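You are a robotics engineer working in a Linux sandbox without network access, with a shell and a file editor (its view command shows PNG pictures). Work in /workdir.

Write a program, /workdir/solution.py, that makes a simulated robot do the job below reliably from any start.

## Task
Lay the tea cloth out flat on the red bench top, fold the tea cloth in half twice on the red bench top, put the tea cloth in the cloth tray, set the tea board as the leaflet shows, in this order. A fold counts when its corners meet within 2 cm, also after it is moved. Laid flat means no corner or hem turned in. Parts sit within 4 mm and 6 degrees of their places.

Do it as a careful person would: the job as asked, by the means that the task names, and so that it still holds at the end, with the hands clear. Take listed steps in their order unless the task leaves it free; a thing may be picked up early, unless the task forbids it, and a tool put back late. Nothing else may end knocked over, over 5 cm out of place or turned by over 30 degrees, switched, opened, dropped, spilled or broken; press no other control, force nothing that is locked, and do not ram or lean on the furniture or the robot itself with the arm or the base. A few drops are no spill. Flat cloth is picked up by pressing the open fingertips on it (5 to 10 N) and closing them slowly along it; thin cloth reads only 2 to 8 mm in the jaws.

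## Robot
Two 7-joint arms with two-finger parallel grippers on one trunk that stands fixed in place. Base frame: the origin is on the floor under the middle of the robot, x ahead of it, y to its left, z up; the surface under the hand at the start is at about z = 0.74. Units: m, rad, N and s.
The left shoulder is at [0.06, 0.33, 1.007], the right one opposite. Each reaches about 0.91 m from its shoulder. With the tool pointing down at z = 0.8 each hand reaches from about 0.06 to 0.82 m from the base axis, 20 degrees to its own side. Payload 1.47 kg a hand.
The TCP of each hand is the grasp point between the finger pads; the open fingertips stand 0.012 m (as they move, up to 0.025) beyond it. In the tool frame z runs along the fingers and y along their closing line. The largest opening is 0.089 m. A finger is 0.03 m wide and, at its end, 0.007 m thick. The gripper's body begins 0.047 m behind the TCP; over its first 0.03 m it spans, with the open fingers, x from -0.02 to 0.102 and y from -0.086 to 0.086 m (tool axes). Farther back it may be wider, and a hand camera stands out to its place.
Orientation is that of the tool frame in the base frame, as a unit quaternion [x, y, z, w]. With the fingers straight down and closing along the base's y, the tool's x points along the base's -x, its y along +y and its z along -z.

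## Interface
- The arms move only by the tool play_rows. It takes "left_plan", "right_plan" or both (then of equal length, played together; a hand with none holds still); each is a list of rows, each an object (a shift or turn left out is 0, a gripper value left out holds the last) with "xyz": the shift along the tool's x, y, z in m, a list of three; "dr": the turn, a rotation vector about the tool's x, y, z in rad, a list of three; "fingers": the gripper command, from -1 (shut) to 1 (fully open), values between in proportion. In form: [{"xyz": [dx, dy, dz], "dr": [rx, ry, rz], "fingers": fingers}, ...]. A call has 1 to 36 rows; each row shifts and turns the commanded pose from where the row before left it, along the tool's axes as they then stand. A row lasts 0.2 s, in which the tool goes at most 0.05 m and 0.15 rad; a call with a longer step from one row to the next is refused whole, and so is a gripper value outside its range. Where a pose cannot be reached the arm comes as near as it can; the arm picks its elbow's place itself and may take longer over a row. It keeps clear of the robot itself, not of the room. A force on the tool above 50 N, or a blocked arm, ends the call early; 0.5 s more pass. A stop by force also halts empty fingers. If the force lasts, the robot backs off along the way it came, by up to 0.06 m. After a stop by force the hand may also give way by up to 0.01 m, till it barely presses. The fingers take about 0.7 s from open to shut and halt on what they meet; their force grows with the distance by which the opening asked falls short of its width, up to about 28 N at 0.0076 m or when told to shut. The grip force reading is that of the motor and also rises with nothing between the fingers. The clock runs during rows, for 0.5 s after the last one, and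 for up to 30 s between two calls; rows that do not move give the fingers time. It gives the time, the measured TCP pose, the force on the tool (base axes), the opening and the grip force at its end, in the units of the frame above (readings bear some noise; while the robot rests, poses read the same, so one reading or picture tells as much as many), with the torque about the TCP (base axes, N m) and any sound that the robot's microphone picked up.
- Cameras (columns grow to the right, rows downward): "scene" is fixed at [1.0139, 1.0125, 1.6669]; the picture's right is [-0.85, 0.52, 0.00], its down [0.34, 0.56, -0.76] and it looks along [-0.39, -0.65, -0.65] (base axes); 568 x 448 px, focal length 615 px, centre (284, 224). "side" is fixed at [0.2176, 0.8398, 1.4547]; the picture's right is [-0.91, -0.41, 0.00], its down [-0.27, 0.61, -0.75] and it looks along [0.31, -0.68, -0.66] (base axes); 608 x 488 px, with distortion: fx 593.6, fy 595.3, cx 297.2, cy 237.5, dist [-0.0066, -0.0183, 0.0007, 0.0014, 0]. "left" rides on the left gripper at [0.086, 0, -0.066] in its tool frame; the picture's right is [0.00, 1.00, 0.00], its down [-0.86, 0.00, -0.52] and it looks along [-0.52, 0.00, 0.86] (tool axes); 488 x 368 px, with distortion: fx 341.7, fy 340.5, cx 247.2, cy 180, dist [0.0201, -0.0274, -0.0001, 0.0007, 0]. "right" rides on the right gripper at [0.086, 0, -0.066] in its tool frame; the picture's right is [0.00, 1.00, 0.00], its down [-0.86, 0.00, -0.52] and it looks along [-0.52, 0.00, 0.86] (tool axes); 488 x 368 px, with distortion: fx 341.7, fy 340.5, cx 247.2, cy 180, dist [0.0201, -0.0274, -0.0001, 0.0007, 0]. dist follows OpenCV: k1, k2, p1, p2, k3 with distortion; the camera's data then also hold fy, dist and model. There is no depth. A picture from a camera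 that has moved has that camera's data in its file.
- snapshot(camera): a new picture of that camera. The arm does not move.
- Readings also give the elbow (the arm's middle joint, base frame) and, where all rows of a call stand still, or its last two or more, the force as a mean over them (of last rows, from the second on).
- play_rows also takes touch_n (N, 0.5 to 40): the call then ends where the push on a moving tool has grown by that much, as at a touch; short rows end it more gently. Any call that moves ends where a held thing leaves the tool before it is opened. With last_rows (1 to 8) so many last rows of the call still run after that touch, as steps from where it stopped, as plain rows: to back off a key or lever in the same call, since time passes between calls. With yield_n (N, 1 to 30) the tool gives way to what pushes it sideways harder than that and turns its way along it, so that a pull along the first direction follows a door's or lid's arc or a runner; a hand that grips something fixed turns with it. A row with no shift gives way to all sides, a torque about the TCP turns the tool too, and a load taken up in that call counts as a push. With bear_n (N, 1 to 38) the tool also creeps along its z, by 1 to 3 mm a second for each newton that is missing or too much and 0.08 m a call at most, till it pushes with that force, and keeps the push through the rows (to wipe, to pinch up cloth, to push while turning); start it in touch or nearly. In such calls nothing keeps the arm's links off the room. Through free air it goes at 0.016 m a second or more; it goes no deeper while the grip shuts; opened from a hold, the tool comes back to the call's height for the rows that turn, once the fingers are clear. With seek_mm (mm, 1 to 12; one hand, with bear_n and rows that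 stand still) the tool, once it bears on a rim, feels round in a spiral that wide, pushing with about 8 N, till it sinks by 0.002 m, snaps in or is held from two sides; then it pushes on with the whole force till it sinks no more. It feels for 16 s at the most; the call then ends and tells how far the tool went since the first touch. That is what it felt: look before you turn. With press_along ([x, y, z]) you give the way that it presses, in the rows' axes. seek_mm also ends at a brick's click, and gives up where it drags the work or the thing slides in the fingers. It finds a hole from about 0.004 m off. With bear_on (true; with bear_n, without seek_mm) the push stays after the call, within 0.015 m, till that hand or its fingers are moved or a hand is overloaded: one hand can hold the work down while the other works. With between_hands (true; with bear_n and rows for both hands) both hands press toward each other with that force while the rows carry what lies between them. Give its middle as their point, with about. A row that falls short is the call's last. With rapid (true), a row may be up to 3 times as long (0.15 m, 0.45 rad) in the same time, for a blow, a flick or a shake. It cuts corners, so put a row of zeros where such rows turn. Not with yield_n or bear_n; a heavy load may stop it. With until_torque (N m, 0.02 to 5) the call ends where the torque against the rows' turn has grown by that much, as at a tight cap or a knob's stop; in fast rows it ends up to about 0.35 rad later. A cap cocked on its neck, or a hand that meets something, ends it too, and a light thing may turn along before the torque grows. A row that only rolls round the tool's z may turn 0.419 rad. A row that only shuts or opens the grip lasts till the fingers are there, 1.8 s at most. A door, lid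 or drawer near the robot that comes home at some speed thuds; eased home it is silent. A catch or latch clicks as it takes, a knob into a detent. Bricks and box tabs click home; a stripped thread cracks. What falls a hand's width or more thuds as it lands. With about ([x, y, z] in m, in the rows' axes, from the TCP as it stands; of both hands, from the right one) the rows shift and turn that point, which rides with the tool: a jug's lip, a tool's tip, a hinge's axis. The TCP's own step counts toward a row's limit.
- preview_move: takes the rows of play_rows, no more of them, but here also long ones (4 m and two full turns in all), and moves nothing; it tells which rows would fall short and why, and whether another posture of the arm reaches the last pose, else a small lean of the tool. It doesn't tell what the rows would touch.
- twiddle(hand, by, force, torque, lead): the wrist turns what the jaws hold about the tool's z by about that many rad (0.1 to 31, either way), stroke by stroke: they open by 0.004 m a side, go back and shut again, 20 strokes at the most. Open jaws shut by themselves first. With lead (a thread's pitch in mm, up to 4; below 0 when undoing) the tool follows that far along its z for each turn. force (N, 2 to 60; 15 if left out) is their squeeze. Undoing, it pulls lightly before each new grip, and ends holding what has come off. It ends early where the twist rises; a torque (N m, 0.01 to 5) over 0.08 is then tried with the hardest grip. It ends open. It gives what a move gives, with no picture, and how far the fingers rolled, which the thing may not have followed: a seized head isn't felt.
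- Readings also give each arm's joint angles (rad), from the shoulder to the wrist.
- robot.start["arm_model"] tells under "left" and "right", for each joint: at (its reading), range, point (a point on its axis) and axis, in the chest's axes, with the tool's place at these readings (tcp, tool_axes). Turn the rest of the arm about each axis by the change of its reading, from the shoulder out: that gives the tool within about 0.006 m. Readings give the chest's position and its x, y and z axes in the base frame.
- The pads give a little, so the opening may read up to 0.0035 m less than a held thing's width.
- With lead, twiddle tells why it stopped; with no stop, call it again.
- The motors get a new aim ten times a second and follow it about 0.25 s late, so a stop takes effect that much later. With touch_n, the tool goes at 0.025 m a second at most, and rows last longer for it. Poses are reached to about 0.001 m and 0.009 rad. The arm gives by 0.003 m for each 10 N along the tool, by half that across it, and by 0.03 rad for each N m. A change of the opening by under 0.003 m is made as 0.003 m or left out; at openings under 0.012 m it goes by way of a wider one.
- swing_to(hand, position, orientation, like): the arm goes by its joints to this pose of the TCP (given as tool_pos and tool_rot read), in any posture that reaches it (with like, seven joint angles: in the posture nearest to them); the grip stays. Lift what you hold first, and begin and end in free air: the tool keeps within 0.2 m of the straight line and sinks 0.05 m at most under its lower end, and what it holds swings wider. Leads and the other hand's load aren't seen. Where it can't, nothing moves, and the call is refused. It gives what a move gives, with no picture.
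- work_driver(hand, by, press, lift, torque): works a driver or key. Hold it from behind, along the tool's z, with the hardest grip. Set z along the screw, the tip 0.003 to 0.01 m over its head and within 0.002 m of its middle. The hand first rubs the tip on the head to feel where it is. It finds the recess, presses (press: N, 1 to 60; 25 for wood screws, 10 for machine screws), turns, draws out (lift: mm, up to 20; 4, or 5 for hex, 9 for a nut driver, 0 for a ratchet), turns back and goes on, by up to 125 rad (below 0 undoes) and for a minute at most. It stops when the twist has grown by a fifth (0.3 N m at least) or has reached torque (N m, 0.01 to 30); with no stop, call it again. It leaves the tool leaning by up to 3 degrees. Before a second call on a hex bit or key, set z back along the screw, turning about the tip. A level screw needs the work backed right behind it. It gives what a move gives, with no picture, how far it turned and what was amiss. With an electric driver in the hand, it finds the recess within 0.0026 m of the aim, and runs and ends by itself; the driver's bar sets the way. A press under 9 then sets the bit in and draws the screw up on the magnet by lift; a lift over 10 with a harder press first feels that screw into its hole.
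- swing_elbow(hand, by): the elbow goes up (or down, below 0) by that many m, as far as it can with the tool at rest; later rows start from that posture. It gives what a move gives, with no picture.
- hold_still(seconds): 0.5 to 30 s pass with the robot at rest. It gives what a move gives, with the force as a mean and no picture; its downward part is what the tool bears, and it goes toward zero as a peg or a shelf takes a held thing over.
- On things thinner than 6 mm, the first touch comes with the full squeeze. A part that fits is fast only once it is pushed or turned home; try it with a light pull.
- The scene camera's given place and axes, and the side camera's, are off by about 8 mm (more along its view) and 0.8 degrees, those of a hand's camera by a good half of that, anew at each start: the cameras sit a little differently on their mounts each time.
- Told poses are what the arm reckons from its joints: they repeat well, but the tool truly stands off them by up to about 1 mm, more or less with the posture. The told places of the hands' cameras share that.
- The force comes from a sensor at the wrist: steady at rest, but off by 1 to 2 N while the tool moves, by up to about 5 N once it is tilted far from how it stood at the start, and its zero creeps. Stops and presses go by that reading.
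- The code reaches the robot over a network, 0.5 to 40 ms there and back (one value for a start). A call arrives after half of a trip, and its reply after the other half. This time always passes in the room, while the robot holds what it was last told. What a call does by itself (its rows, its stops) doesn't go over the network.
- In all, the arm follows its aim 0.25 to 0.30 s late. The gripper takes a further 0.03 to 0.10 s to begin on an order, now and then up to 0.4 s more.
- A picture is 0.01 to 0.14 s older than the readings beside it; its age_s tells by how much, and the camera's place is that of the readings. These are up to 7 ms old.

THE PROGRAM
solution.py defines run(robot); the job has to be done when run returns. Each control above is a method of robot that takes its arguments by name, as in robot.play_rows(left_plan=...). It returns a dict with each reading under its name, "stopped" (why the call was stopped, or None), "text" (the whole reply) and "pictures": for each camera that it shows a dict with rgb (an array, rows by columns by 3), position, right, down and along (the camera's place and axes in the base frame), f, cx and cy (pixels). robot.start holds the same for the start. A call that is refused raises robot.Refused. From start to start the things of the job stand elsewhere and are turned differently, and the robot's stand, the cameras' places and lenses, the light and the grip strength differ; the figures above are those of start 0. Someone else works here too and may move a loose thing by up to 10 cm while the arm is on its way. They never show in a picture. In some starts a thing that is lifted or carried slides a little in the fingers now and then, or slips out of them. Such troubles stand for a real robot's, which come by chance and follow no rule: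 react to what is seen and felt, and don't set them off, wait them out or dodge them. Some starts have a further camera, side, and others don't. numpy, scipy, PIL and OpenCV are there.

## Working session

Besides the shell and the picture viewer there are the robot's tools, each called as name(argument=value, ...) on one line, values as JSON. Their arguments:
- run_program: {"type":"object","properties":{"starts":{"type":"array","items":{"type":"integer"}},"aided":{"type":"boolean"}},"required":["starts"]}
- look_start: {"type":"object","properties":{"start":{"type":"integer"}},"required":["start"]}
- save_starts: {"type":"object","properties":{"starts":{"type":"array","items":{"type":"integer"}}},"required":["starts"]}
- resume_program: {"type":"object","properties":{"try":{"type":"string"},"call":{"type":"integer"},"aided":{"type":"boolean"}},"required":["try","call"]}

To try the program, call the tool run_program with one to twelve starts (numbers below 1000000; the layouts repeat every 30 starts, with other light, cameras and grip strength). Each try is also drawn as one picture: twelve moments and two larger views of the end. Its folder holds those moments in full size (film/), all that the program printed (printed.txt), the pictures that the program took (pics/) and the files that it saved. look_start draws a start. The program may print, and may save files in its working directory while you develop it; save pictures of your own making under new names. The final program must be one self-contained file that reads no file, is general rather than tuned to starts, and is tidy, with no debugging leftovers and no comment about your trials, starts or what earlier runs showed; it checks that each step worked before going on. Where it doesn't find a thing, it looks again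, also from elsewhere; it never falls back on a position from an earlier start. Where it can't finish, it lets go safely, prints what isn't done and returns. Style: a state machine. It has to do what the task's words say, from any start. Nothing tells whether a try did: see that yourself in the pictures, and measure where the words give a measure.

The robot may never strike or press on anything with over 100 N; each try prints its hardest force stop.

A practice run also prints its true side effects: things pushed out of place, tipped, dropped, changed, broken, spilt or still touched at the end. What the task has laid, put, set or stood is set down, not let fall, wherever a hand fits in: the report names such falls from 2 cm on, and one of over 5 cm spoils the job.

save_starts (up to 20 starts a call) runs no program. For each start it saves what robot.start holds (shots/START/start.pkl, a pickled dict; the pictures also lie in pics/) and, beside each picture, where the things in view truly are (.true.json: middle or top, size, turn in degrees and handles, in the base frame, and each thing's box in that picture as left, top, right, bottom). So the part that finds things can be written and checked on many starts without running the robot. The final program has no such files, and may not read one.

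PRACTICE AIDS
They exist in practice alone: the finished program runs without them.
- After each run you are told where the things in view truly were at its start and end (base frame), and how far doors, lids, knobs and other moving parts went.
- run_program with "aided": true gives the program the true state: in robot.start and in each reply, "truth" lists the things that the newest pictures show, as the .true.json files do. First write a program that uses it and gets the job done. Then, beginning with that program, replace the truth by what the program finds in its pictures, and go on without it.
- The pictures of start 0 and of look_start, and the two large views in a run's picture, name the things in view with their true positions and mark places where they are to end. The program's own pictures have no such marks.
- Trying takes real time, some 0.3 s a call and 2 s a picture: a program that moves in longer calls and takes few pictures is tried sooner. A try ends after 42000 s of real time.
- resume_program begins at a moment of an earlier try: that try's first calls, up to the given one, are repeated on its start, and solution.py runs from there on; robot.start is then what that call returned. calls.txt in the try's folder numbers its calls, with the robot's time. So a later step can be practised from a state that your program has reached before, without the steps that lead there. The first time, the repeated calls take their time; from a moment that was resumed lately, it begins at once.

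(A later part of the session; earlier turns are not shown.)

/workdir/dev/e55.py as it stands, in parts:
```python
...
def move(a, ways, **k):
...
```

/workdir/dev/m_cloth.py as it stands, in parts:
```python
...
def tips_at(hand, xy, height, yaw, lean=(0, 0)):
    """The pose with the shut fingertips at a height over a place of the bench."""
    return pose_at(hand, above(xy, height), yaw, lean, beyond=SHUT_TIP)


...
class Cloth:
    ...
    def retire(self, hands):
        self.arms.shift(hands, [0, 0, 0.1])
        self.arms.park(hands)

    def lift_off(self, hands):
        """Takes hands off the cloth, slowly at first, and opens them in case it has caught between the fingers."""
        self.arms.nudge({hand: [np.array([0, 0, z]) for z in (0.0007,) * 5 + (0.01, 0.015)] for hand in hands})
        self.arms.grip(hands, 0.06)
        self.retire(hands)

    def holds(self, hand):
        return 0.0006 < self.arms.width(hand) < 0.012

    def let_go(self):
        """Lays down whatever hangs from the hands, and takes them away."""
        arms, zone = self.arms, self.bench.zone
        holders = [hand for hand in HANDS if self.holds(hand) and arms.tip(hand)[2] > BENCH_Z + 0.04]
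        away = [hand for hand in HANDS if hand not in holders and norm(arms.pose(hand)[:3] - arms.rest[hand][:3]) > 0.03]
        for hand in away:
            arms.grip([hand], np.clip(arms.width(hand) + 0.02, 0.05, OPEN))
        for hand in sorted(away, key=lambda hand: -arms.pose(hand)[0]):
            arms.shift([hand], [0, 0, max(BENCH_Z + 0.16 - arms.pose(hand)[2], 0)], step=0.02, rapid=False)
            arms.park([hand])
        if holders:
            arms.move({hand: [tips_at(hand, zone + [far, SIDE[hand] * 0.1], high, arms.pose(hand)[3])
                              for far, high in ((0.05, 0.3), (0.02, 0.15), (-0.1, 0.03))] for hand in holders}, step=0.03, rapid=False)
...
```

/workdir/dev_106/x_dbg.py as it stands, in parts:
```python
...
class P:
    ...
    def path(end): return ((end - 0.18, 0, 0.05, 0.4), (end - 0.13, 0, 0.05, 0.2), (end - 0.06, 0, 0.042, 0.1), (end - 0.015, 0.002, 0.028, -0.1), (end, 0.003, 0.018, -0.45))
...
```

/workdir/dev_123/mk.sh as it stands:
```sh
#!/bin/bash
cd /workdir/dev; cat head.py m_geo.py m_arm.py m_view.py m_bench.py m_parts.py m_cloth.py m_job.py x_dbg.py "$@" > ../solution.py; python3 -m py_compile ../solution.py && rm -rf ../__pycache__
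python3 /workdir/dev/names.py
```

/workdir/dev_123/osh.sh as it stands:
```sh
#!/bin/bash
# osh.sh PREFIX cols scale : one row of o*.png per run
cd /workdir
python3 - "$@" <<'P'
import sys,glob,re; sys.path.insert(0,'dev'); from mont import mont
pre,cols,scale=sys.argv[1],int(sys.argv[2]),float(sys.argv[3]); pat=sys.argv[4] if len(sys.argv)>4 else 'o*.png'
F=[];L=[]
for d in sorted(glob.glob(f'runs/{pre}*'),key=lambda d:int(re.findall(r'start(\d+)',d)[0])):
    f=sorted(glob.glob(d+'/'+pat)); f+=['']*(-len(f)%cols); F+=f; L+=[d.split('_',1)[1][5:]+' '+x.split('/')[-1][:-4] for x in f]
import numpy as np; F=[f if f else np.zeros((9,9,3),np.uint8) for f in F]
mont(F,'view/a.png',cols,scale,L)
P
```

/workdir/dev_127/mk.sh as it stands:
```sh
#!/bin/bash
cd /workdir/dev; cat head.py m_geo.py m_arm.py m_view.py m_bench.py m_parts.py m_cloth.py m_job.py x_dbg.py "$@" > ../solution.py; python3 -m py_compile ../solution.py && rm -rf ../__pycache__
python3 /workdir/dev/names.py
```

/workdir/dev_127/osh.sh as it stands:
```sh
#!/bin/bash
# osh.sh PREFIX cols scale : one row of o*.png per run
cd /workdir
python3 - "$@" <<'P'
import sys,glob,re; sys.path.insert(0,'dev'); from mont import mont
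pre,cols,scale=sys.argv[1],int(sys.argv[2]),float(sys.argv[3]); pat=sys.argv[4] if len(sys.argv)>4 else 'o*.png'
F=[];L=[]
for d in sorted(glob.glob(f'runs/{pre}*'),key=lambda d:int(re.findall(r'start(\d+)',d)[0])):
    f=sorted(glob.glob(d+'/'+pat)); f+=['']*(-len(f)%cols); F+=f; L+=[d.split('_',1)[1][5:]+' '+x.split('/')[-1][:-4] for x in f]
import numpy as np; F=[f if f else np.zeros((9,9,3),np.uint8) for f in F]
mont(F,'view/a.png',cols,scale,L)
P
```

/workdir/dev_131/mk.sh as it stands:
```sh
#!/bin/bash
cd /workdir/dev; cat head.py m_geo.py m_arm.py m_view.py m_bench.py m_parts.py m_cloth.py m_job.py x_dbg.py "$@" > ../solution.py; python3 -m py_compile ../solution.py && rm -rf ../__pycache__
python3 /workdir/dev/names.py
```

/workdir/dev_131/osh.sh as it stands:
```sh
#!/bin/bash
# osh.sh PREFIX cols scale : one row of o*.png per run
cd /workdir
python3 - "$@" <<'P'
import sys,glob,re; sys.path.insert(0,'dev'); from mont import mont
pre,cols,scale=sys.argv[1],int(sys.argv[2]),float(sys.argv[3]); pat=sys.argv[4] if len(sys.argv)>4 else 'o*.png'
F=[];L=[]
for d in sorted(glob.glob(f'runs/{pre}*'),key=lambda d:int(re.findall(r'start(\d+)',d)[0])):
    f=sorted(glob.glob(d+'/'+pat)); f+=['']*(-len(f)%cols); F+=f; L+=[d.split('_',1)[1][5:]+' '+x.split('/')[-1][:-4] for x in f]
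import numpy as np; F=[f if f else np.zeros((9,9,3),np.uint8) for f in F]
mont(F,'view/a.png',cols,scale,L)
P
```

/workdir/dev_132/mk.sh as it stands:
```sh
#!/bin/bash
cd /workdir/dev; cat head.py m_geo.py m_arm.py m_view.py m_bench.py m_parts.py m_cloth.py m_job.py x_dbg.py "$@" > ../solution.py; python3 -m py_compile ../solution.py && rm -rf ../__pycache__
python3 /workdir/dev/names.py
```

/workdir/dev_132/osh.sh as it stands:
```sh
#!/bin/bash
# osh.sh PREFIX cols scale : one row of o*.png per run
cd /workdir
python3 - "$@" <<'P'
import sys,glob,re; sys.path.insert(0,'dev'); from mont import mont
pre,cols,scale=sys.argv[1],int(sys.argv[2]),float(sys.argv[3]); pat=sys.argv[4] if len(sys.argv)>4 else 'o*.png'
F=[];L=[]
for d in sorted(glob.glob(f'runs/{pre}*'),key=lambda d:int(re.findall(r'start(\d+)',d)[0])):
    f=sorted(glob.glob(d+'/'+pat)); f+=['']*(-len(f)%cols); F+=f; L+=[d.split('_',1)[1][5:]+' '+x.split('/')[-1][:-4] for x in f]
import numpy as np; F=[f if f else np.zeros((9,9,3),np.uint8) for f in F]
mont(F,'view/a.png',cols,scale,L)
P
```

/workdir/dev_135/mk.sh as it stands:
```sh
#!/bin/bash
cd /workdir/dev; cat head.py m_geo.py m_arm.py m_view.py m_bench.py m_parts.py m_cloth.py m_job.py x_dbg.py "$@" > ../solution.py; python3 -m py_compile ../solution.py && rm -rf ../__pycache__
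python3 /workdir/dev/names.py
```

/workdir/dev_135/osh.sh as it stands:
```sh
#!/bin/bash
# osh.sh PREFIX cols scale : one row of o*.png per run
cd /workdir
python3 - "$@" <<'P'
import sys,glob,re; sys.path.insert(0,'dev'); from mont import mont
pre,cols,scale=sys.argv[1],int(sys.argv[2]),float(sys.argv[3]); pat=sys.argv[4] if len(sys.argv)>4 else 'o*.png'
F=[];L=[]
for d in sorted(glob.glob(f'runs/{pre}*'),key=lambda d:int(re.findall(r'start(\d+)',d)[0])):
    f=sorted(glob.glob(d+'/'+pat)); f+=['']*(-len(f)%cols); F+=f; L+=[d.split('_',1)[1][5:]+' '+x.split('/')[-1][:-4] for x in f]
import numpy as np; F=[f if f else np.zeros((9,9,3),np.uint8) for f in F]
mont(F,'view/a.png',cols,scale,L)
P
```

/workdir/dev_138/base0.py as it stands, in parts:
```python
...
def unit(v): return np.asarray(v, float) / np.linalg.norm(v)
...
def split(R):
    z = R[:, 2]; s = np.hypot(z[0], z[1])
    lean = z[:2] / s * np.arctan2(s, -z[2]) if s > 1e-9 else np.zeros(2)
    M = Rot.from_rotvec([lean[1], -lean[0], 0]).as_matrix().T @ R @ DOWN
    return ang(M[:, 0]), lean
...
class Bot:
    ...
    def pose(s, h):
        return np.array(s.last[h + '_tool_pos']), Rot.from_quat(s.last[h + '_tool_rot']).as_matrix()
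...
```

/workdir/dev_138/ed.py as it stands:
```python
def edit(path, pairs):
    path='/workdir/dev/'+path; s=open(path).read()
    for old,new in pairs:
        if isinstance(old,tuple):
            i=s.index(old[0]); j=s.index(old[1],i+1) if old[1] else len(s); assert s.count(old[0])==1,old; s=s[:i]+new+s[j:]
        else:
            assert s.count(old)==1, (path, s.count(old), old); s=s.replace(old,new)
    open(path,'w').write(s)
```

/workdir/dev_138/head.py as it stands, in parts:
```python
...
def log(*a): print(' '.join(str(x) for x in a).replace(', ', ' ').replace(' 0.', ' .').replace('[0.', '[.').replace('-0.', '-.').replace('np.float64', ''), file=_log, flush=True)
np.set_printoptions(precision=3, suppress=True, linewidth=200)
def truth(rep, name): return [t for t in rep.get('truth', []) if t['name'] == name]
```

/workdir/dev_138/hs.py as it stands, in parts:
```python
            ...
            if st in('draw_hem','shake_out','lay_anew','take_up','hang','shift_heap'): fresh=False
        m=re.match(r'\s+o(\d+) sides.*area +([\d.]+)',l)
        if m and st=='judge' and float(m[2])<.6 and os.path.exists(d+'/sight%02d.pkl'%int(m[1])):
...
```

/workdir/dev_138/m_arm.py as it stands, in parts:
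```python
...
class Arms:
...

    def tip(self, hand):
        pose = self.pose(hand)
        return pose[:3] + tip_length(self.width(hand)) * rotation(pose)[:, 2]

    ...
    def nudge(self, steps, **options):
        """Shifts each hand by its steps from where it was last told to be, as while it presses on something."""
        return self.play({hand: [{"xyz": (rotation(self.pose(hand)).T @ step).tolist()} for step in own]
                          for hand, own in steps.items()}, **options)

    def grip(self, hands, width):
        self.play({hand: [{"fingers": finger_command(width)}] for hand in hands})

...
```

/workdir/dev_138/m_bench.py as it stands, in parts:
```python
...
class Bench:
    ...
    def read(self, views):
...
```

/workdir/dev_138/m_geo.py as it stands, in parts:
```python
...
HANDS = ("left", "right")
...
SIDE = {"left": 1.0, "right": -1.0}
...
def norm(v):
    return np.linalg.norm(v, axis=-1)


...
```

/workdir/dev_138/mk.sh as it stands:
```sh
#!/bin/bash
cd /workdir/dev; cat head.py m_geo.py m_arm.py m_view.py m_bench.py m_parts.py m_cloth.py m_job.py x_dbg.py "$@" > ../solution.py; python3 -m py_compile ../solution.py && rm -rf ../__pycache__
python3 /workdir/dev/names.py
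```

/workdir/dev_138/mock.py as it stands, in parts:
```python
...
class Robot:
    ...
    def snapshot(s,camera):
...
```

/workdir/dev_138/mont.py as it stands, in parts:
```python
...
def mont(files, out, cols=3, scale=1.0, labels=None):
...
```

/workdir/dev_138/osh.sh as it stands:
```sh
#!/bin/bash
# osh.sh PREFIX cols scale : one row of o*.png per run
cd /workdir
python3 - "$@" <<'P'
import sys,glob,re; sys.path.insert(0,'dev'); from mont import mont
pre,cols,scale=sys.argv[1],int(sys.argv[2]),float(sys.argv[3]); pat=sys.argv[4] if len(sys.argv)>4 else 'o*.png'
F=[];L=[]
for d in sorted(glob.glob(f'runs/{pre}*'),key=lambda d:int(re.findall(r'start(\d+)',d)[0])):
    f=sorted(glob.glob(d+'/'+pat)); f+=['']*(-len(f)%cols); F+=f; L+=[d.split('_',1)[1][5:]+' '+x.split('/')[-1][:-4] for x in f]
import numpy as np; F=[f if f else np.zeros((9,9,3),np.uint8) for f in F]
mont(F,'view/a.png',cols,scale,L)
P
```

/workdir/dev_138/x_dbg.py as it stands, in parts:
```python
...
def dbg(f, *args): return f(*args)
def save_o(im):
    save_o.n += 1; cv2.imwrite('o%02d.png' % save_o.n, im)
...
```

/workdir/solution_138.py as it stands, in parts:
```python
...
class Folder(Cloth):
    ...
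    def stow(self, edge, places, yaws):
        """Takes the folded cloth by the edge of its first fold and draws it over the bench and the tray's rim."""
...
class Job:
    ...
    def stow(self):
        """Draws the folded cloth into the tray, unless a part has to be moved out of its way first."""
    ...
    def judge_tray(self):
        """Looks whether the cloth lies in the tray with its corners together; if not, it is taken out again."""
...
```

```bash
cd /workdir; cat > dev/e54.py <<'E'
STOP_AT, RESUME, CAP, CORNER_SHOTS, RESUMED_STOP = (), {}, 600, False, ()
def shot(a, tag, hands=HANDS):
    l = a.last
    log(tag, *[f"| {h[0]} {a.tip(h)} w{l[h+'_width']} F{np.round(l[h+'_ft_force'],1)}" for h in HANDS], (l['stopped'] or '')[:60], l['time'])
    r = a.robot.snapshot(camera='scene'); v = r['pictures']['scene']; A = np.array([v['right'], v['down'], v['along']])
    p = A @ ((a.tip('left') + a.tip('right')) / 2 - v['position']); c = (v['f'] * p[:2] / p[2] + [v['cx'], v['cy']]).astype(int).clip([100, 75], [468, 373])
    save_o(cv2.resize(v['rgb'][c[1] - 75:c[1] + 75, c[0] - 100:c[0] + 100, ::-1], (400, 300), interpolation=cv2.INTER_CUBIC))
    for h in hands: save_o(cv2.resize(a.robot.snapshot(camera=h)['pictures'][h]['rgb'][..., ::-1], (400, 300)))
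def on_resume(job):
    a, sp = job.arms, job.spreader
    shot(a, 'high')
    line = unit(a.tip('left') - a.tip('right'))[:2]; mid = (a.tip('left') + a.tip('right'))[:2] / 2
    a.move({h: tips_at(h, a.tip(h), 0.13, a.pose(h)[3], -SIDE[h] * 0.9 * line) for h in HANDS}, step=0.02); shot(a, 'leaned')
    for span in (0.25, 0.32, 0.42):
        a.move({h: tips_at(h, mid + SIDE[h] * span / 2 * line, 0.13, a.pose(h)[3], -SIDE[h] * 0.9 * line) for h in HANDS}, step=0.01, touch_n=25); shot(a, 'apart %.2f' % span, ())
    raise SystemExit
E
dev/mk.sh e54.py
```

```text
(no output)
```

resume_program(try="131_start365", call=273, aided=true)

```text
start 365: the program ran to its end; ended at 514 s after 13 calls; force stops 0; side effects: none; picture: runs/142_start365/film.png
truly, at the start (base frame, m): tea cloth middle [0.573, 0.291, 0.756], its own corners [[0.555, 0.385, 0.747], [0.529, 0.293, 0.741], [0.51, 0.202, 0.741], [0.673, 0.295, 0.741]], 30% lying open; red bench top top [0.675, 0.28, 0.74], turned -90.0 degrees; tray top [0.64, 0.519, 0.745], turned -81.0 degrees; tea board middle [0.405, 0.591, 0.751], turned -94.0 degrees; brewing pot middle [0.52, 0.038, 0.771], turned -34.0 degrees; leaf caddy middle [0.507, -0.207, 0.772], turned -29.0 degrees; tasting cup middle [0.378, 0.143, 0.759], turned 106.0 degrees; tasting cup middle [0.688, 0.05, 0.759], turned -54.0 degrees; tasting cup middle [0.392, -0.092, 0.759], turned -167.0 degrees; tasting cup middle [0.519, -0.049, 0.759], turned -100.0 degrees; tea strainer middle [0.646, -0.054, 0.762], turned -55.0 degrees; pot lid middle [0.642, 0.194, 0.755], turned -4.0 degrees; cloth tray middle [0.64, 0.519, 0.749], turned -81.0 degrees
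truly, at the end (base frame, m): tea cloth middle [0.476, -0.023, 0.751], its own corners [[0.386, 0.053, 0.746], [0.422, -0.018, 0.741], [0.482, -0.132, 0.768], [0.555, 0.003, 0.742]], 31% lying open; red bench top top [0.675, 0.28, 0.74], turned -90.0 degrees; tray top [0.64, 0.519, 0.745], turned -81.0 degrees; tea board middle [0.405, 0.591, 0.751], turned -94.0 degrees; brewing pot middle [0.734, -0.181, 0.771], turned -62.0 degrees; leaf caddy middle [0.575, -0.281, 0.772], turned -38.0 degrees; tasting cup middle [0.559, 0.719, 0.759], turned 177.0 degrees; tasting cup middle [0.42, 0.28, 0.759], turned -39.0 degrees; tasting cup middle [0.675, -0.281, 0.759], turned 162.0 degrees; tasting cup middle [0.616, -0.36, 0.759], turned -136.0 degrees; tea strainer middle [0.441, 0.381, 0.762], turned -15.0 degrees; pot lid middle [0.339, 0.34, 0.755], turned 35.0 degrees; leaflet middle [0.888, 0.221, 0.873], turned -91.0 degrees; cloth tray middle [0.64, 0.519, 0.749], turned -81.0 degrees; lid middle [0.945, -0.26, 0.805], turned -90.0 degrees
```

```bash
cd /workdir; cat runs/142_start365/log.txt | cut -c1-300; dev/osh.sh 142_start365 3 0.8
```

```text
clock 11:09:04
restored /workdir/runs/123_start365/state500.3.pkl 505.5
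high | l [.507 .006 .869] w0.0592 F[-1.6 -9.2  .3] | r [ .511 -.186  .868] w0.0599 F[ 1.8  8.2 -.5]  505.5
leaned | l [.51  .015 .872] w0.0596 F[.5 .  .1] | r [ .511 -.193  .872] w0.0605 F[-.8  .  -2.1]  507.7
apart .25 | l [.506 .038 .872] w0.0596 F[ .7 -.4 -.4] | r [ .512 -.217  .872] w0.0605 F[-.8 -.1 -2.2]  509.3
apart .32 | l [.505 .074 .872] w0.0596 F[ .9 -.4 -.1] | r [ .512 -.253  .872] w0.0605 F[-.7 -.3 -2.2]  511.3
apart .42 | l [.504 .122 .872] w0.0596 F[ .7 -.4 -.2] | r [ .514 -.303  .873] w0.0605 F[-.9 -.4 -2.3]  514.0
```

View /workdir/view/a.png

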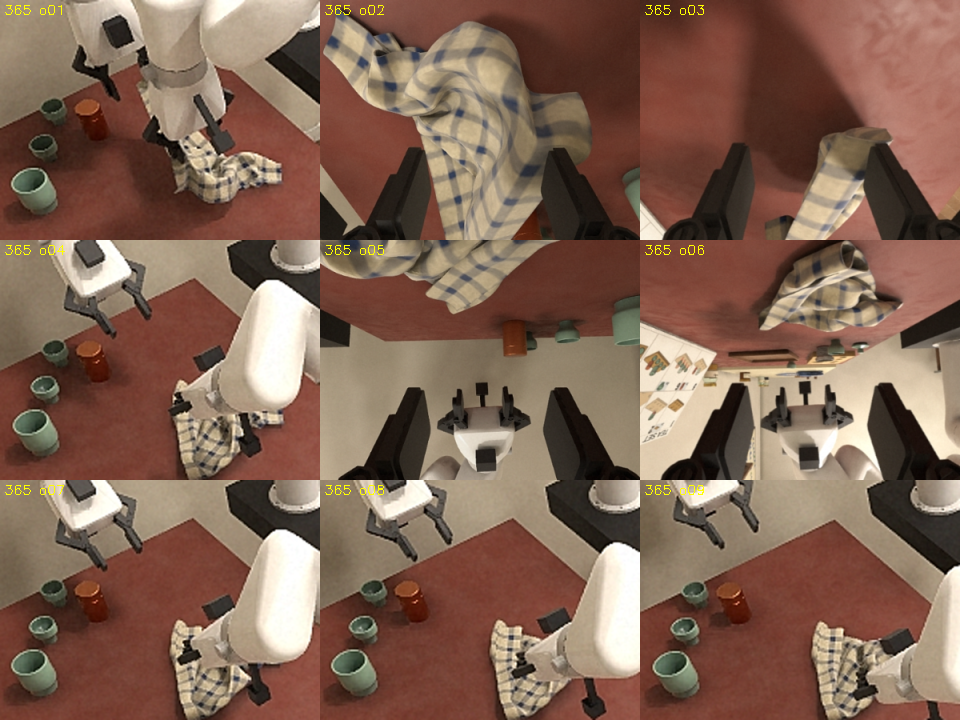

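```bash
cd /workdir/dev; cp ../dev_138/m_cloth.py m_cloth.py; python3 - <<'E'
from ed import edit
edit('m_cloth.py',[
(("    def lift_off(self, hands):","    def holds(self, hand):"),'''    def lift_off(self, hands):
        """Takes hands off the cloth, slowly at first, and opens them in case it has caught between the fingers."""
        arms = self.arms
        taut = len(hands) > 1 and (arms.last["stopped"] or min(norm(arms.pull(hand)) for hand in hands) > 14)
        if taut:
            arms.nudge({hand: [0.0004 * arms.pull(hand)] * 2 for hand in hands})
        arms.nudge({hand: [np.array([0, 0, z]) for z in (0.0007,) * 5 + (0.01, 0.015)] for hand in hands})
        arms.grip(hands, 0.06)
        if taut:
            self.unhook()
        self.retire(hands)

    def unhook(self):
        """Points the hands at each other and parts them, so that a cloth that was taut between them slips off the fingertips."""
        arms = self.arms
        dbg(log, "UNHOOK")
        line = unit((arms.tip("left") - arms.tip("right"))[:2])
        arms.move({hand: [tips_at(hand, arms.tip(hand)[:2] + SIDE[hand] * far * line, 0.13, arms.pose(hand)[3], -SIDE[hand] * lean * line * [0.3, 1])
                          for far, lean in ((0, 0.3), (0.01, 0.9), (0.07, 0.9), (0.07, 0.3))] for hand in HANDS}, step=0.015, rapid=False)

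'''),
])
edit('m_arm.py',[("    def tip(self, hand):",'''    def pull(self, hand):
        """The level part of the force on a hand."""
        return np.array(self.last[hand + "_ft_force"]) * [1, 1, 0]

    def tip(self, hand):''')])
E
sed -n '/def lift_off/,/def holds/p' m_cloth.py | tail -5; cd ..; dev/osh.sh 141_start519 4 0.8 'o1[2-9].png'
```

```text
        line = unit((arms.tip("left") - arms.tip("right"))[:2])
        arms.move({hand: [tips_at(hand, arms.tip(hand)[:2] + SIDE[hand] * far * line, 0.13, arms.pose(hand)[3], -SIDE[hand] * lean * line * [0.3, 1])
                          for far, lean in ((0, 0.3), (0.01, 0.9), (0.07, 0.9), (0.07, 0.3))] for hand in HANDS}, step=0.015, rapid=False)

    def holds(self, hand):
```

View /workdir/view/a.png

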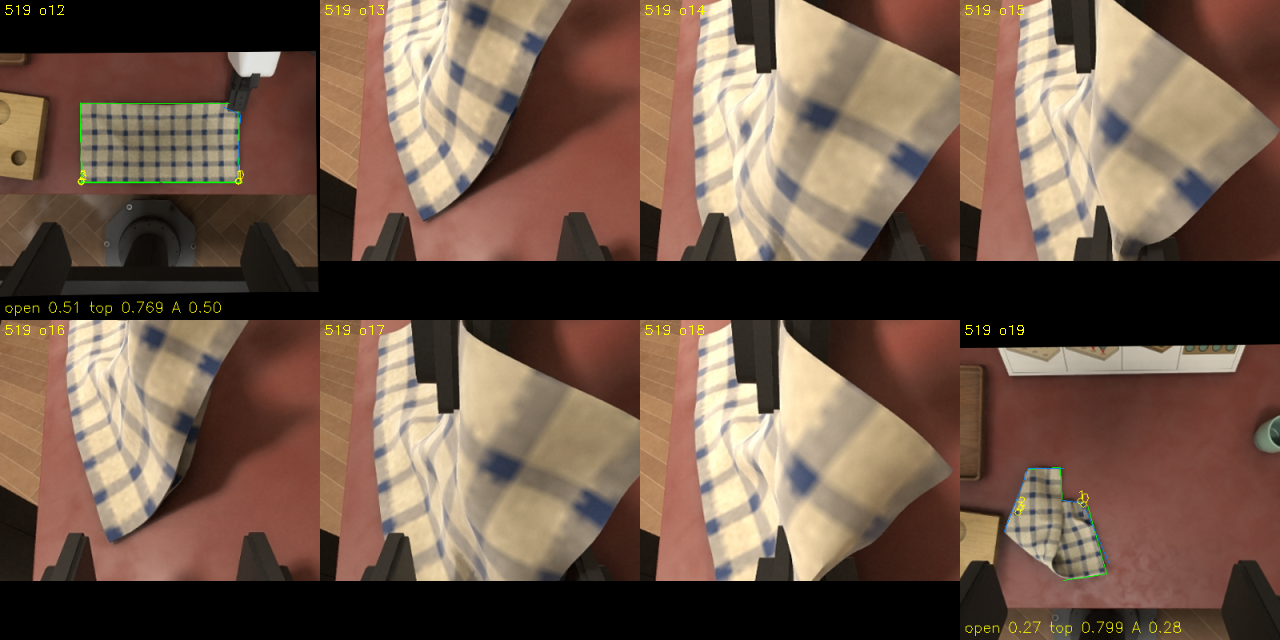

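```bash
cd /workdir; cat > dev/sides.py <<'E'
import sys,glob,re,numpy as np,cv2
sys.path.insert(0,'/workdir/dev'); from mont import mont
F=[];L=[]
for p in sys.argv[3:]:
  for d in sorted(glob.glob('/workdir/runs/%s*'%p)):
    s=open(d+'/log.txt').read()
    for m in re.finditer(r'  o(\d+) sides.*\nloose.*\n.*\n.*\n\s+ridge \| l \[.*?\] w(\S+) *\nraised.* top (\S+)\n.*\n\s+side \| r \[(.*?)\] w(\S+)',s):
        k=int(m.group(1)); print(d[-12:].replace('_start','.'),m.group(2),m.group(3),m.group(5),end=' | ')
        for i in eval(sys.argv[2]): F.append('%s/o%02d.png'%(d,k+i)); L.append(d[-3:]+' '+m.group(5))
mont(F,'/workdir/view/a.png',int(sys.argv[1]),0.55,L)
E
python3 dev/sides.py 6 "(1,)" 131 132 133 136 141; python3 dev/sides.py 6 "(1,3)" 141 >/dev/null
```

```text
132.402 0.0024 .839 0.0096 | 132.403 0.0019 .843 0.0028 | 132.404 0.0023 .842 0.0029 | 132.405 0.0025 .84 0.0029 | 132.406 0.0024 .841 0.0027 | 132.407 0.0023 .843 0.0029 | 132.408 0.0023 .843 0.0109 | 132.409 0.0024 .842 0.0024 | 132.410 0.0024 .842 0.0029 | 132.411 0.0023 .841 0.0029 | 132.412 0.0025 .842 0.0032 | 132.413 0.0025 .841 0.0027 | 133.414 0.0024 .842 0.0029 | 133.415 0.0022 .842 0.0033 | 133.416 0.0024 .842 0.0028 | 133.417 0.0024 .842 0.0028 | 133.418 0.0023 .841 0.0023 | 133.419 0.0023 .842 0.0029 | 133.420 0.0025 .841 0.0025 | 133.422 0.0022 .843 0.0104 | 133.424 0.0025 .842 0.0025 | 133.426 0.002 .843 0.0024 | 133.435 0.0024 .843 0.0032 | 136.440 0.0023 .841 0.0027 | 136.441 0.0024 .842 0.0024 | 136.442 0.0024 .842 0.0024 | 136.443 0.0024 .841 0.0027 | 136.444 0.0023 .842 0.0032 | 136.445 0.0022 .843 0.0104 | 136.446 0.0023 .842 0.0023 | 136.447 0.0023 .844 0.004 | 136.448 0.0025 .842 0.0025 | 136.452 0.002 .842 0.0023 | 136.456 0.0024 .842 0.0024 | 136.469 0.0023 .843 0.0032 | 141.514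 0.0023 .842 0.0023 | 141.518 0.0023 .841 0.0023 | 141.519 0.0024 .843 0.0092 | 141.527 0.0022 .843 0.01 | 141.530 0.0024 .841 0.0024 | 141.536 0.0023 .842 0.0023 | 141.538 0.0025 .842 0.0029 | 141.539 0.0024 .841 0.0024 | 141.549 0.0026 .841 0.0026 | 141.579 0.0026 .843 0.0026 | 141.609 0.0024 .843 0.0024 | 
```

View /workdir/view/a.png

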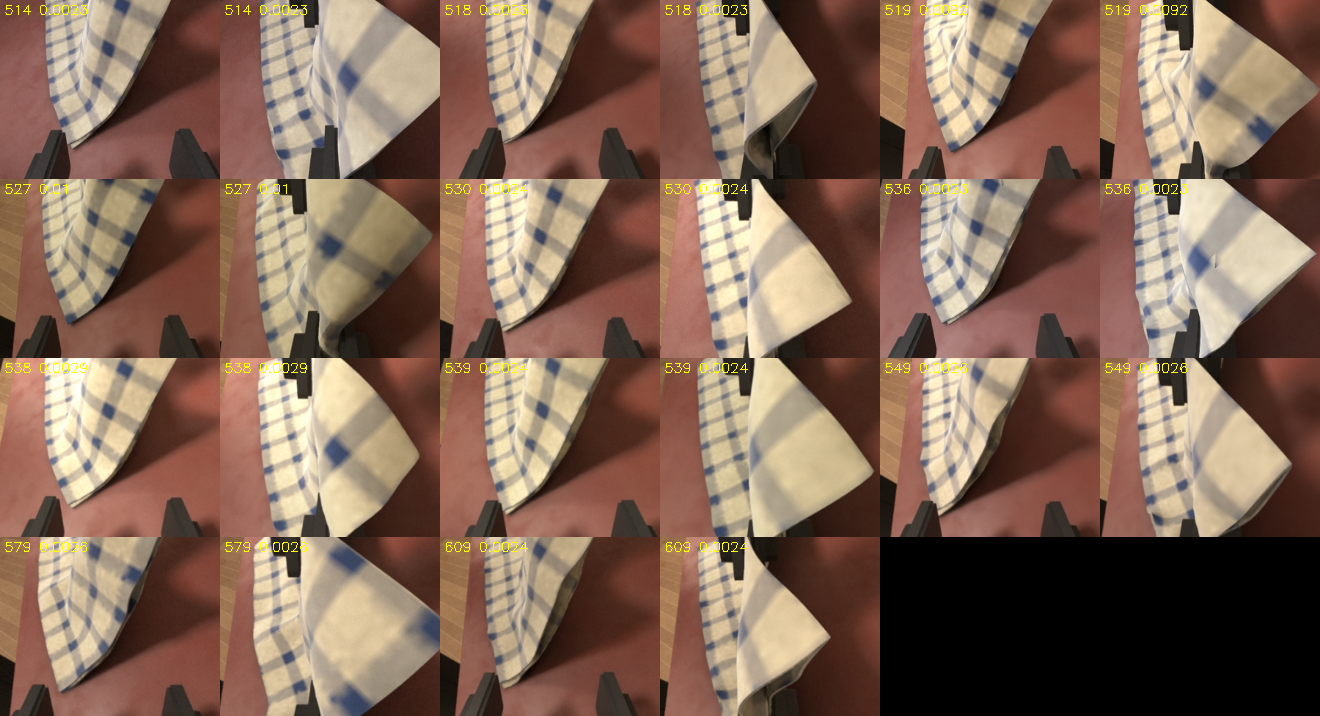

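```bash
cd /workdir; cat > dev/checks.py <<'E'
import sys,glob,re,numpy as np
sys.path.insert(0,'/workdir/dev'); from mont import mont
F=[];L=[]
for d in sorted(glob.glob('/workdir/runs/1[0-9][0-9]_*')):
    try: s=open(d+'/log.txt').read()
    except: continue
    seen=set()
    for m in re.finditer(r'  o(\d+) sides \[(.*?)\] area (\S+) cuts \[(.*?)\] dent (\d+) .*\n\s+max2d (\d+) max3d (\d+).*\nnotch (\S+)',s):
        state=re.findall(r'\n> (\w+) call (\d+)','\n'+s[:m.start()])
        if not state or state[-1] in seen: continue
        seen.add(state[-1]); sd=np.array(m.group(2).split(),int); dent,t2,t3,n=int(m.group(5)),int(m.group(6)),int(m.group(7)),1000*float(m.group(8))
        if np.ptp(sd)>=13 or dent>=8 or n>17 or t3>=17:
            print(d[-12:].replace('_start','.'),state[-1][0][:7],'o'+m.group(1),sd,'ptp',np.ptp(sd),'dent',dent,'notch %d'%n,'cuts',m.group(4),'TRUE',t2,t3)
            F.append('%s/o%02d.png'%(d,int(m.group(1)))); L.append('%s %d'%(d[-3:],t3))
        else: L.append(None)
print(len(L)); L=[l for l in L if l]
import cv2
F=[cv2.resize(cv2.imread(f)[115:285,115:285],(220,220)) for f in F]; mont(F,'/workdir/view/a.png',6,1,L)
E
python3 dev/checks.py
```

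```text
120.343 judge_t o1 [157 153 144 145] ptp 13 dent 11 notch 34 cuts 16  0  3 -3 TRUE 30 31
122.343 judge_t o1 [157 153 144 144] ptp 13 dent 11 notch 34 cuts 16  0  4 -3 TRUE 30 31
123.346 fold o13 [148 146 145 150] ptp 5 dent 1 notch 8 cuts 1 1 2 5 TRUE 17 20
123.348 fold o38 [154 147 147 149] ptp 7 dent 1 notch 26 cuts 2 2 2 9 TRUE 23 24
123.349 fold o25 [151 146 145 146] ptp 6 dent 2 notch 15 cuts 10  4  2  4 TRUE 16 17
123.351 fold o13 [153 147 146 146] ptp 7 dent 2 notch 16 cuts 10  3  3  1 TRUE 16 17
123.352 fold o23 [147 145 145 147] ptp 2 dent 1 notch 10 cuts  1  3 -1  7 TRUE 13 20
124.377 fold o20 [152 148 148 149] ptp 4 dent 1 notch 19 cuts  2  5  2 10 TRUE 15 15
124.378 fold o24 [147 148 145 146] ptp 3 dent 1 notch 18 cuts 6 3 4 2 TRUE 20 22
124.378 judge_t o27 [157 159 140 144] ptp 19 dent 5 notch 24 cuts 15  2  1 10 TRUE 21 25
124.384 fold o31 [156 150 147 145] ptp 11 dent 1 notch 8 cuts 5 1 3 1 TRUE 22 23
124.384 judge_t o33 [139 148 160 146] ptp 21 dent 3 notch 9 cuts 1 3 4 0 TRUE 29 31
124.390 fold o60 [149 152 142 146] ptp 10 dent 1 notch 19 cuts 4 1 3 7 TRUE 22 32
124.390 judge_t o62 [148 149 154 148] ptp 6 dent 3 notch 10 cuts 6 8 5 2 TRUE 23 32
124.397 fold o60 [146 146 147 144] ptp 3 dent 1 notch 8 cuts 5 3 3 2 TRUE 15 19
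132.402 fold o16 [153 149 147 146] ptp 7 dent 2 notch 18 cuts 11  4  2 12 TRUE 13 13
132.404 judge_t o18 [139 145 154 145] ptp 15 dent 3 notch 6 cuts 0 3 3 3 TRUE 12 12
132.405 fold o16 [151 151 146 147] ptp 5 dent 1 notch 22 cuts 12  2  3  3 TRUE 23 25
132.408 judge_t o20 [151 154 143 141] ptp 13 dent 3 notch 16 cuts 7 2 2 8 TRUE 14 15
132.409 fold o27 [148 149 145 145] ptp 4 dent 2 notch 12 cuts 8 3 4 3 TRUE 9 17
132.412 judge_t o16 [141 150 144 146] ptp 9 dent 4 notch 18 cuts  7  1  3 -1 TRUE 16 17
132.413 fold o12 [155 146 142 147] ptp 13 dent 2 notch 18 cuts 11  3  3  2 TRUE 20 20
133.415 judge_t o17 [150 152 148 148] ptp 4 dent 5 notch 27 cuts 7 4 3 2 TRUE 5 6
133.422 judge_t o21 [147 154 143 141] ptp 13 dent 3 notch 14 cuts 5 2 3 4 TRUE 15 15
136.441 judge_t o17 [147 151 141 140] ptp 11 dent 5 notch 20 cuts 8 2 1 0 TRUE 19 19
136.442 judge_t o21 [143 150 142 140] ptp 10 dent 1 notch 9 cuts  4  3 -2  4 TRUE 7 18
136.443 judge_t o16 [143 156 146 153] ptp 13 dent 2 notch 9 cuts 5 3 2 5 TRUE 18 18
136.444 fold o21 [146 147 146 144] ptp 3 dent 1 notch 6 cuts 1 3 3 2 TRUE 10 17
136.444 judge_t o23 [147 148 146 146] ptp 2 dent 1 notch 10 cuts 4 2 0 1 TRUE 11 18
136.447 fold o33 [145 153 147 139] ptp 14 dent 3 notch 8 cuts 7 2 1 1 TRUE 9 10
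136.448 judge_t o16 [133 149 145 147] ptp 16 dent 3 notch 10 cuts  8  3  3 -2 TRUE 6 7
141.579 judge_t o30 [146 156 145 136] ptp 20 dent 2 notch 12 cuts  4  3 -1  2 TRUE 7 11
141.579 judge_t o32 [146 156 145 136] ptp 20 dent 2 notch 12 cuts  4  3 -1  3 TRUE 7 11
113
```

View /workdir/view/a.png

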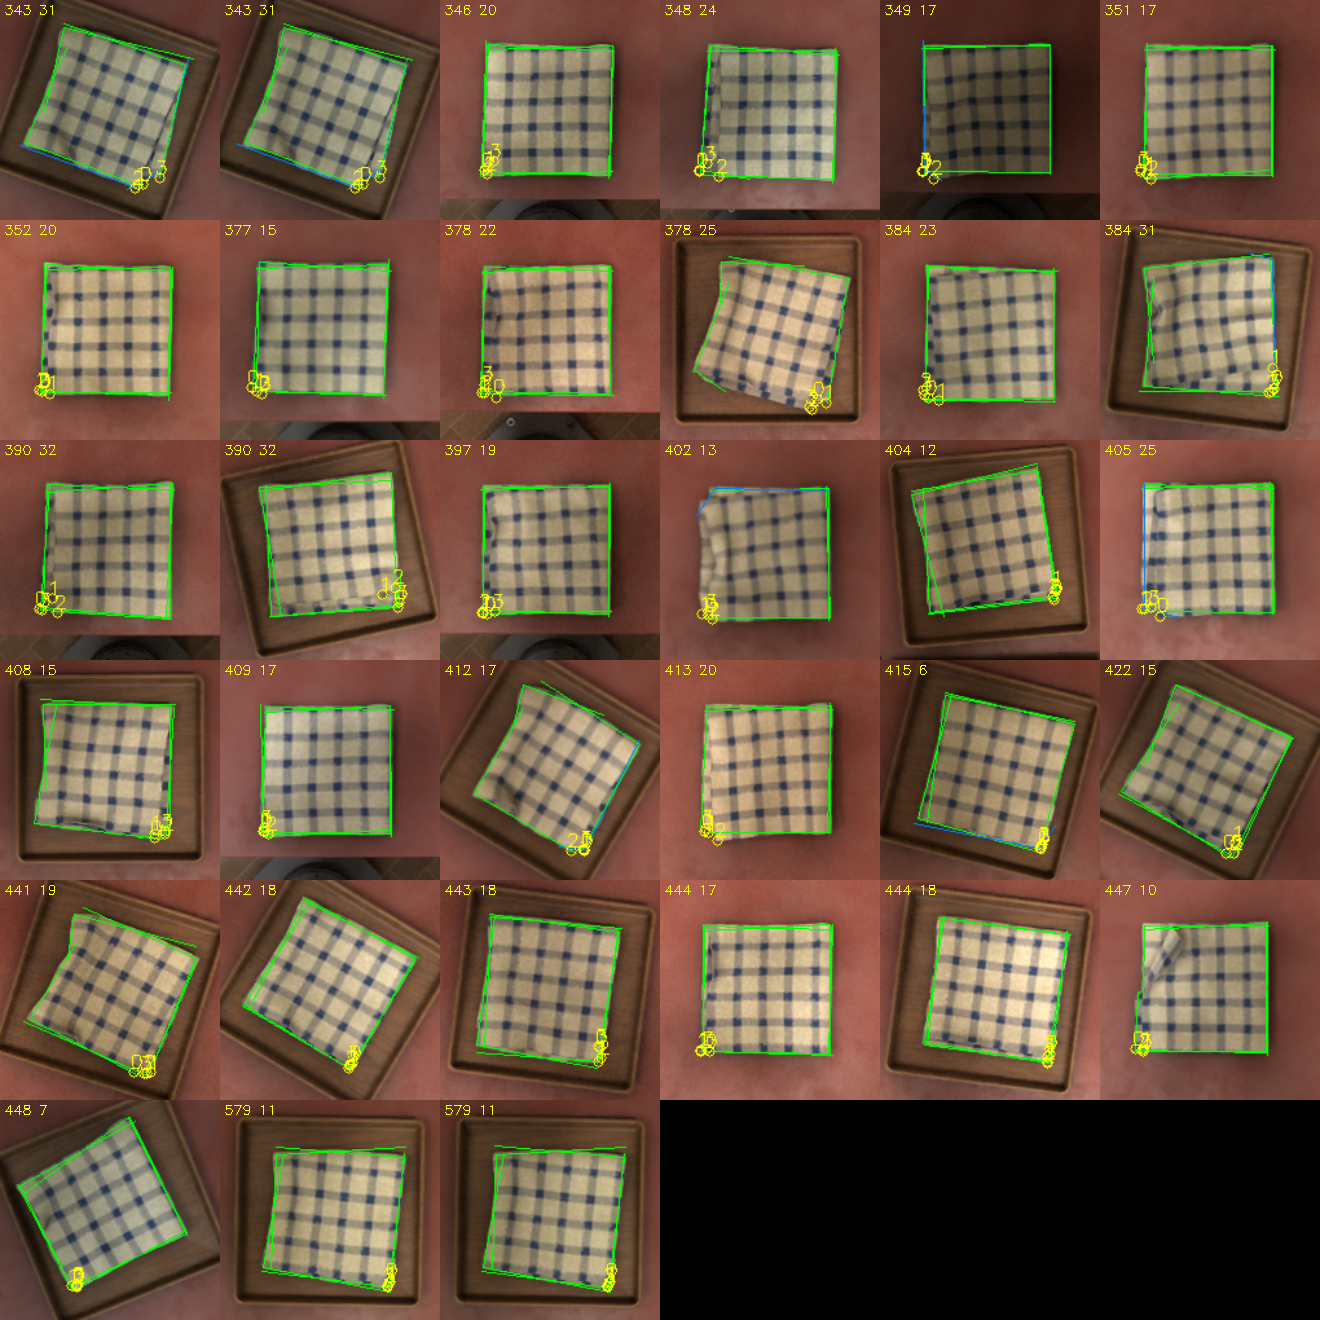

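```bash
cd /workdir; cat > dev/stows.py <<'E'
import sys,glob,re,numpy as np
for p in sys.argv[1:]:
  R=[]
  for d in sorted(glob.glob('/workdir/runs/%s_*'%p)):
    s=open(d+'/log.txt').read()
    for m in re.finditer(r'> stow.*\n.*\n\s+max2d (\d+) max3d (\d+).*\n(?:[^>].*\n)*?\s+edge \| l \[.*?\] w(\S+).*\n(?:[^>].*\n)*> judge_tray.*\n.*\n\s+max2d (\d+) max3d (\d+)',s):
        R.append((int(d.split('start')[1]),int(m.group(2)),int(m.group(5)),1e4*float(m.group(3))))
  R=np.array(R); print(p,' '.join('L%d:%d>%d(%d)'%(a%30,b,c,w) for a,b,c,w in R),'mean change %.1f'%(R[:,2]-R[:,1]).mean())
E
python3 dev/stows.py 123 124 132 133 136 141; cp solution_138.py /tmp/s138.py
```

```text
123 L16:20>18(76) L19:17>15(75) L20:11>10(79) L21:17>12(82) L22:20>23(75) L23:15>13(88) L1:16>13(71) L5:15>14(76) L11:12>12(80) mean change -1.4
124 L17:15>12(77) L18:22>25(61) L24:23>31(32) L25:9>10(76) L26:10>9(82) L27:6>5(79) L28:8>10(81) L29:6>9(79) L0:32>32(73) L7:11>13(76) mean change 1.4
132 L12:13>10(67) L13:10>10(87) L14:13>12(65) L16:9>15(71) L17:5>4(81) L18:12>15(60) L19:17>20(76) L20:6>8(77) L21:10>9(72) L22:7>17(65) L23:20>8(80) mean change 0.5
133 L24:14>12(72) L25:7>6(81) L26:6>7(84) L27:12>12(80) L28:6>5(88) L29:8>8(81) L0:13>13(81) L4:10>9(81) L15:8>12(76) mean change 0.0
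136 L20:9>9(72) L21:7>19(69) L22:15>18(72) L23:16>18(68) L24:17>18(76) L25:10>9(81) L26:9>6(76) L28:7>7(80) L2:8>11(70) L6:8>7(80) L19:10>9(76) mean change 1.4
141 L4:14>10(74) L8:9>7(81) L17:8>12(67) L20:6>6(77) L26:12>10(75) L28:6>7(79) L29:7>6(83) L9:8>7(77) L9:10>11(70) L9:8>9(76) mean change -0.3
```

```bash
cd /workdir; grep "^  o[0-9]* sides\|ridge\|held" runs/141_start519/log.txt | tail -20 | sed 's/sides.*area/a/; s/cuts.*true//' | cut -c1-110; python3 - <<'E'
import sys; sys.path.insert(0,'dev'); from mont import mont
F=['runs/141_start519/o%02d.png'%k for k in range(19,35)]+['runs/141_start513/o%02d.png'%k for k in range(7,23)]
mont(F,'view/a.png',8,0.42,[f[14:17]+' '+f[-6:-4] for f in F])
E
```

```text
   ridge | l [ .459 -.12   .764] w0.0024 
  o19 a .281  (0.27 array([124   9 112  10]) array([118 118]))
  o20 a .340  (0.33 array([168  32 180   7]) array([164 185]))
  o21 a .342  (0.34 array([166  32 178   8]) array([162 183]))
  o22 a .339  (0.34 array([132  37 143  16]) array([137 137]))
  o23 a .325  (0.33 array([122  38 135  22]) array([129 129]))
  o24 a .365  (0.36 array([136  37 140  27]) array([147 133]))
   held | l [.417 .063 .764] w0.0032 
  o25 a .312  (0.31 array([141  56 112  25]) array([146 103]))
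  o26 a .322  (0.33 array([173  70 130  26]) array([180 121]))
  o27 a .327  (0.33 array([177  67 132  25]) array([185 123]))
  o28 a .326  (0.33 array([179  69 132  20]) array([187 124]))
  o29 a .312  (0.32 array([188  69 134  12]) array([195 129]))
  o30 a .316  (0.32 array([192  69 137  12]) array([199 131]))
   ridge | l [ .49  -.036  .76 ] w0.0 
   held | l [ .485 -.075  .762] w0.0044 
  o31 a .310  (0.31 array([221  28 222   6]) array([217 226]))
  o32 a .345  (0.35 array([207  33 213  10]) array([197 223]))
  o33 a .325  (0.32 array([203  34 221  10]) array([207 216]))
  o34 a .352  (0.34 array([233  34 242  13]) array([230 242]))
```

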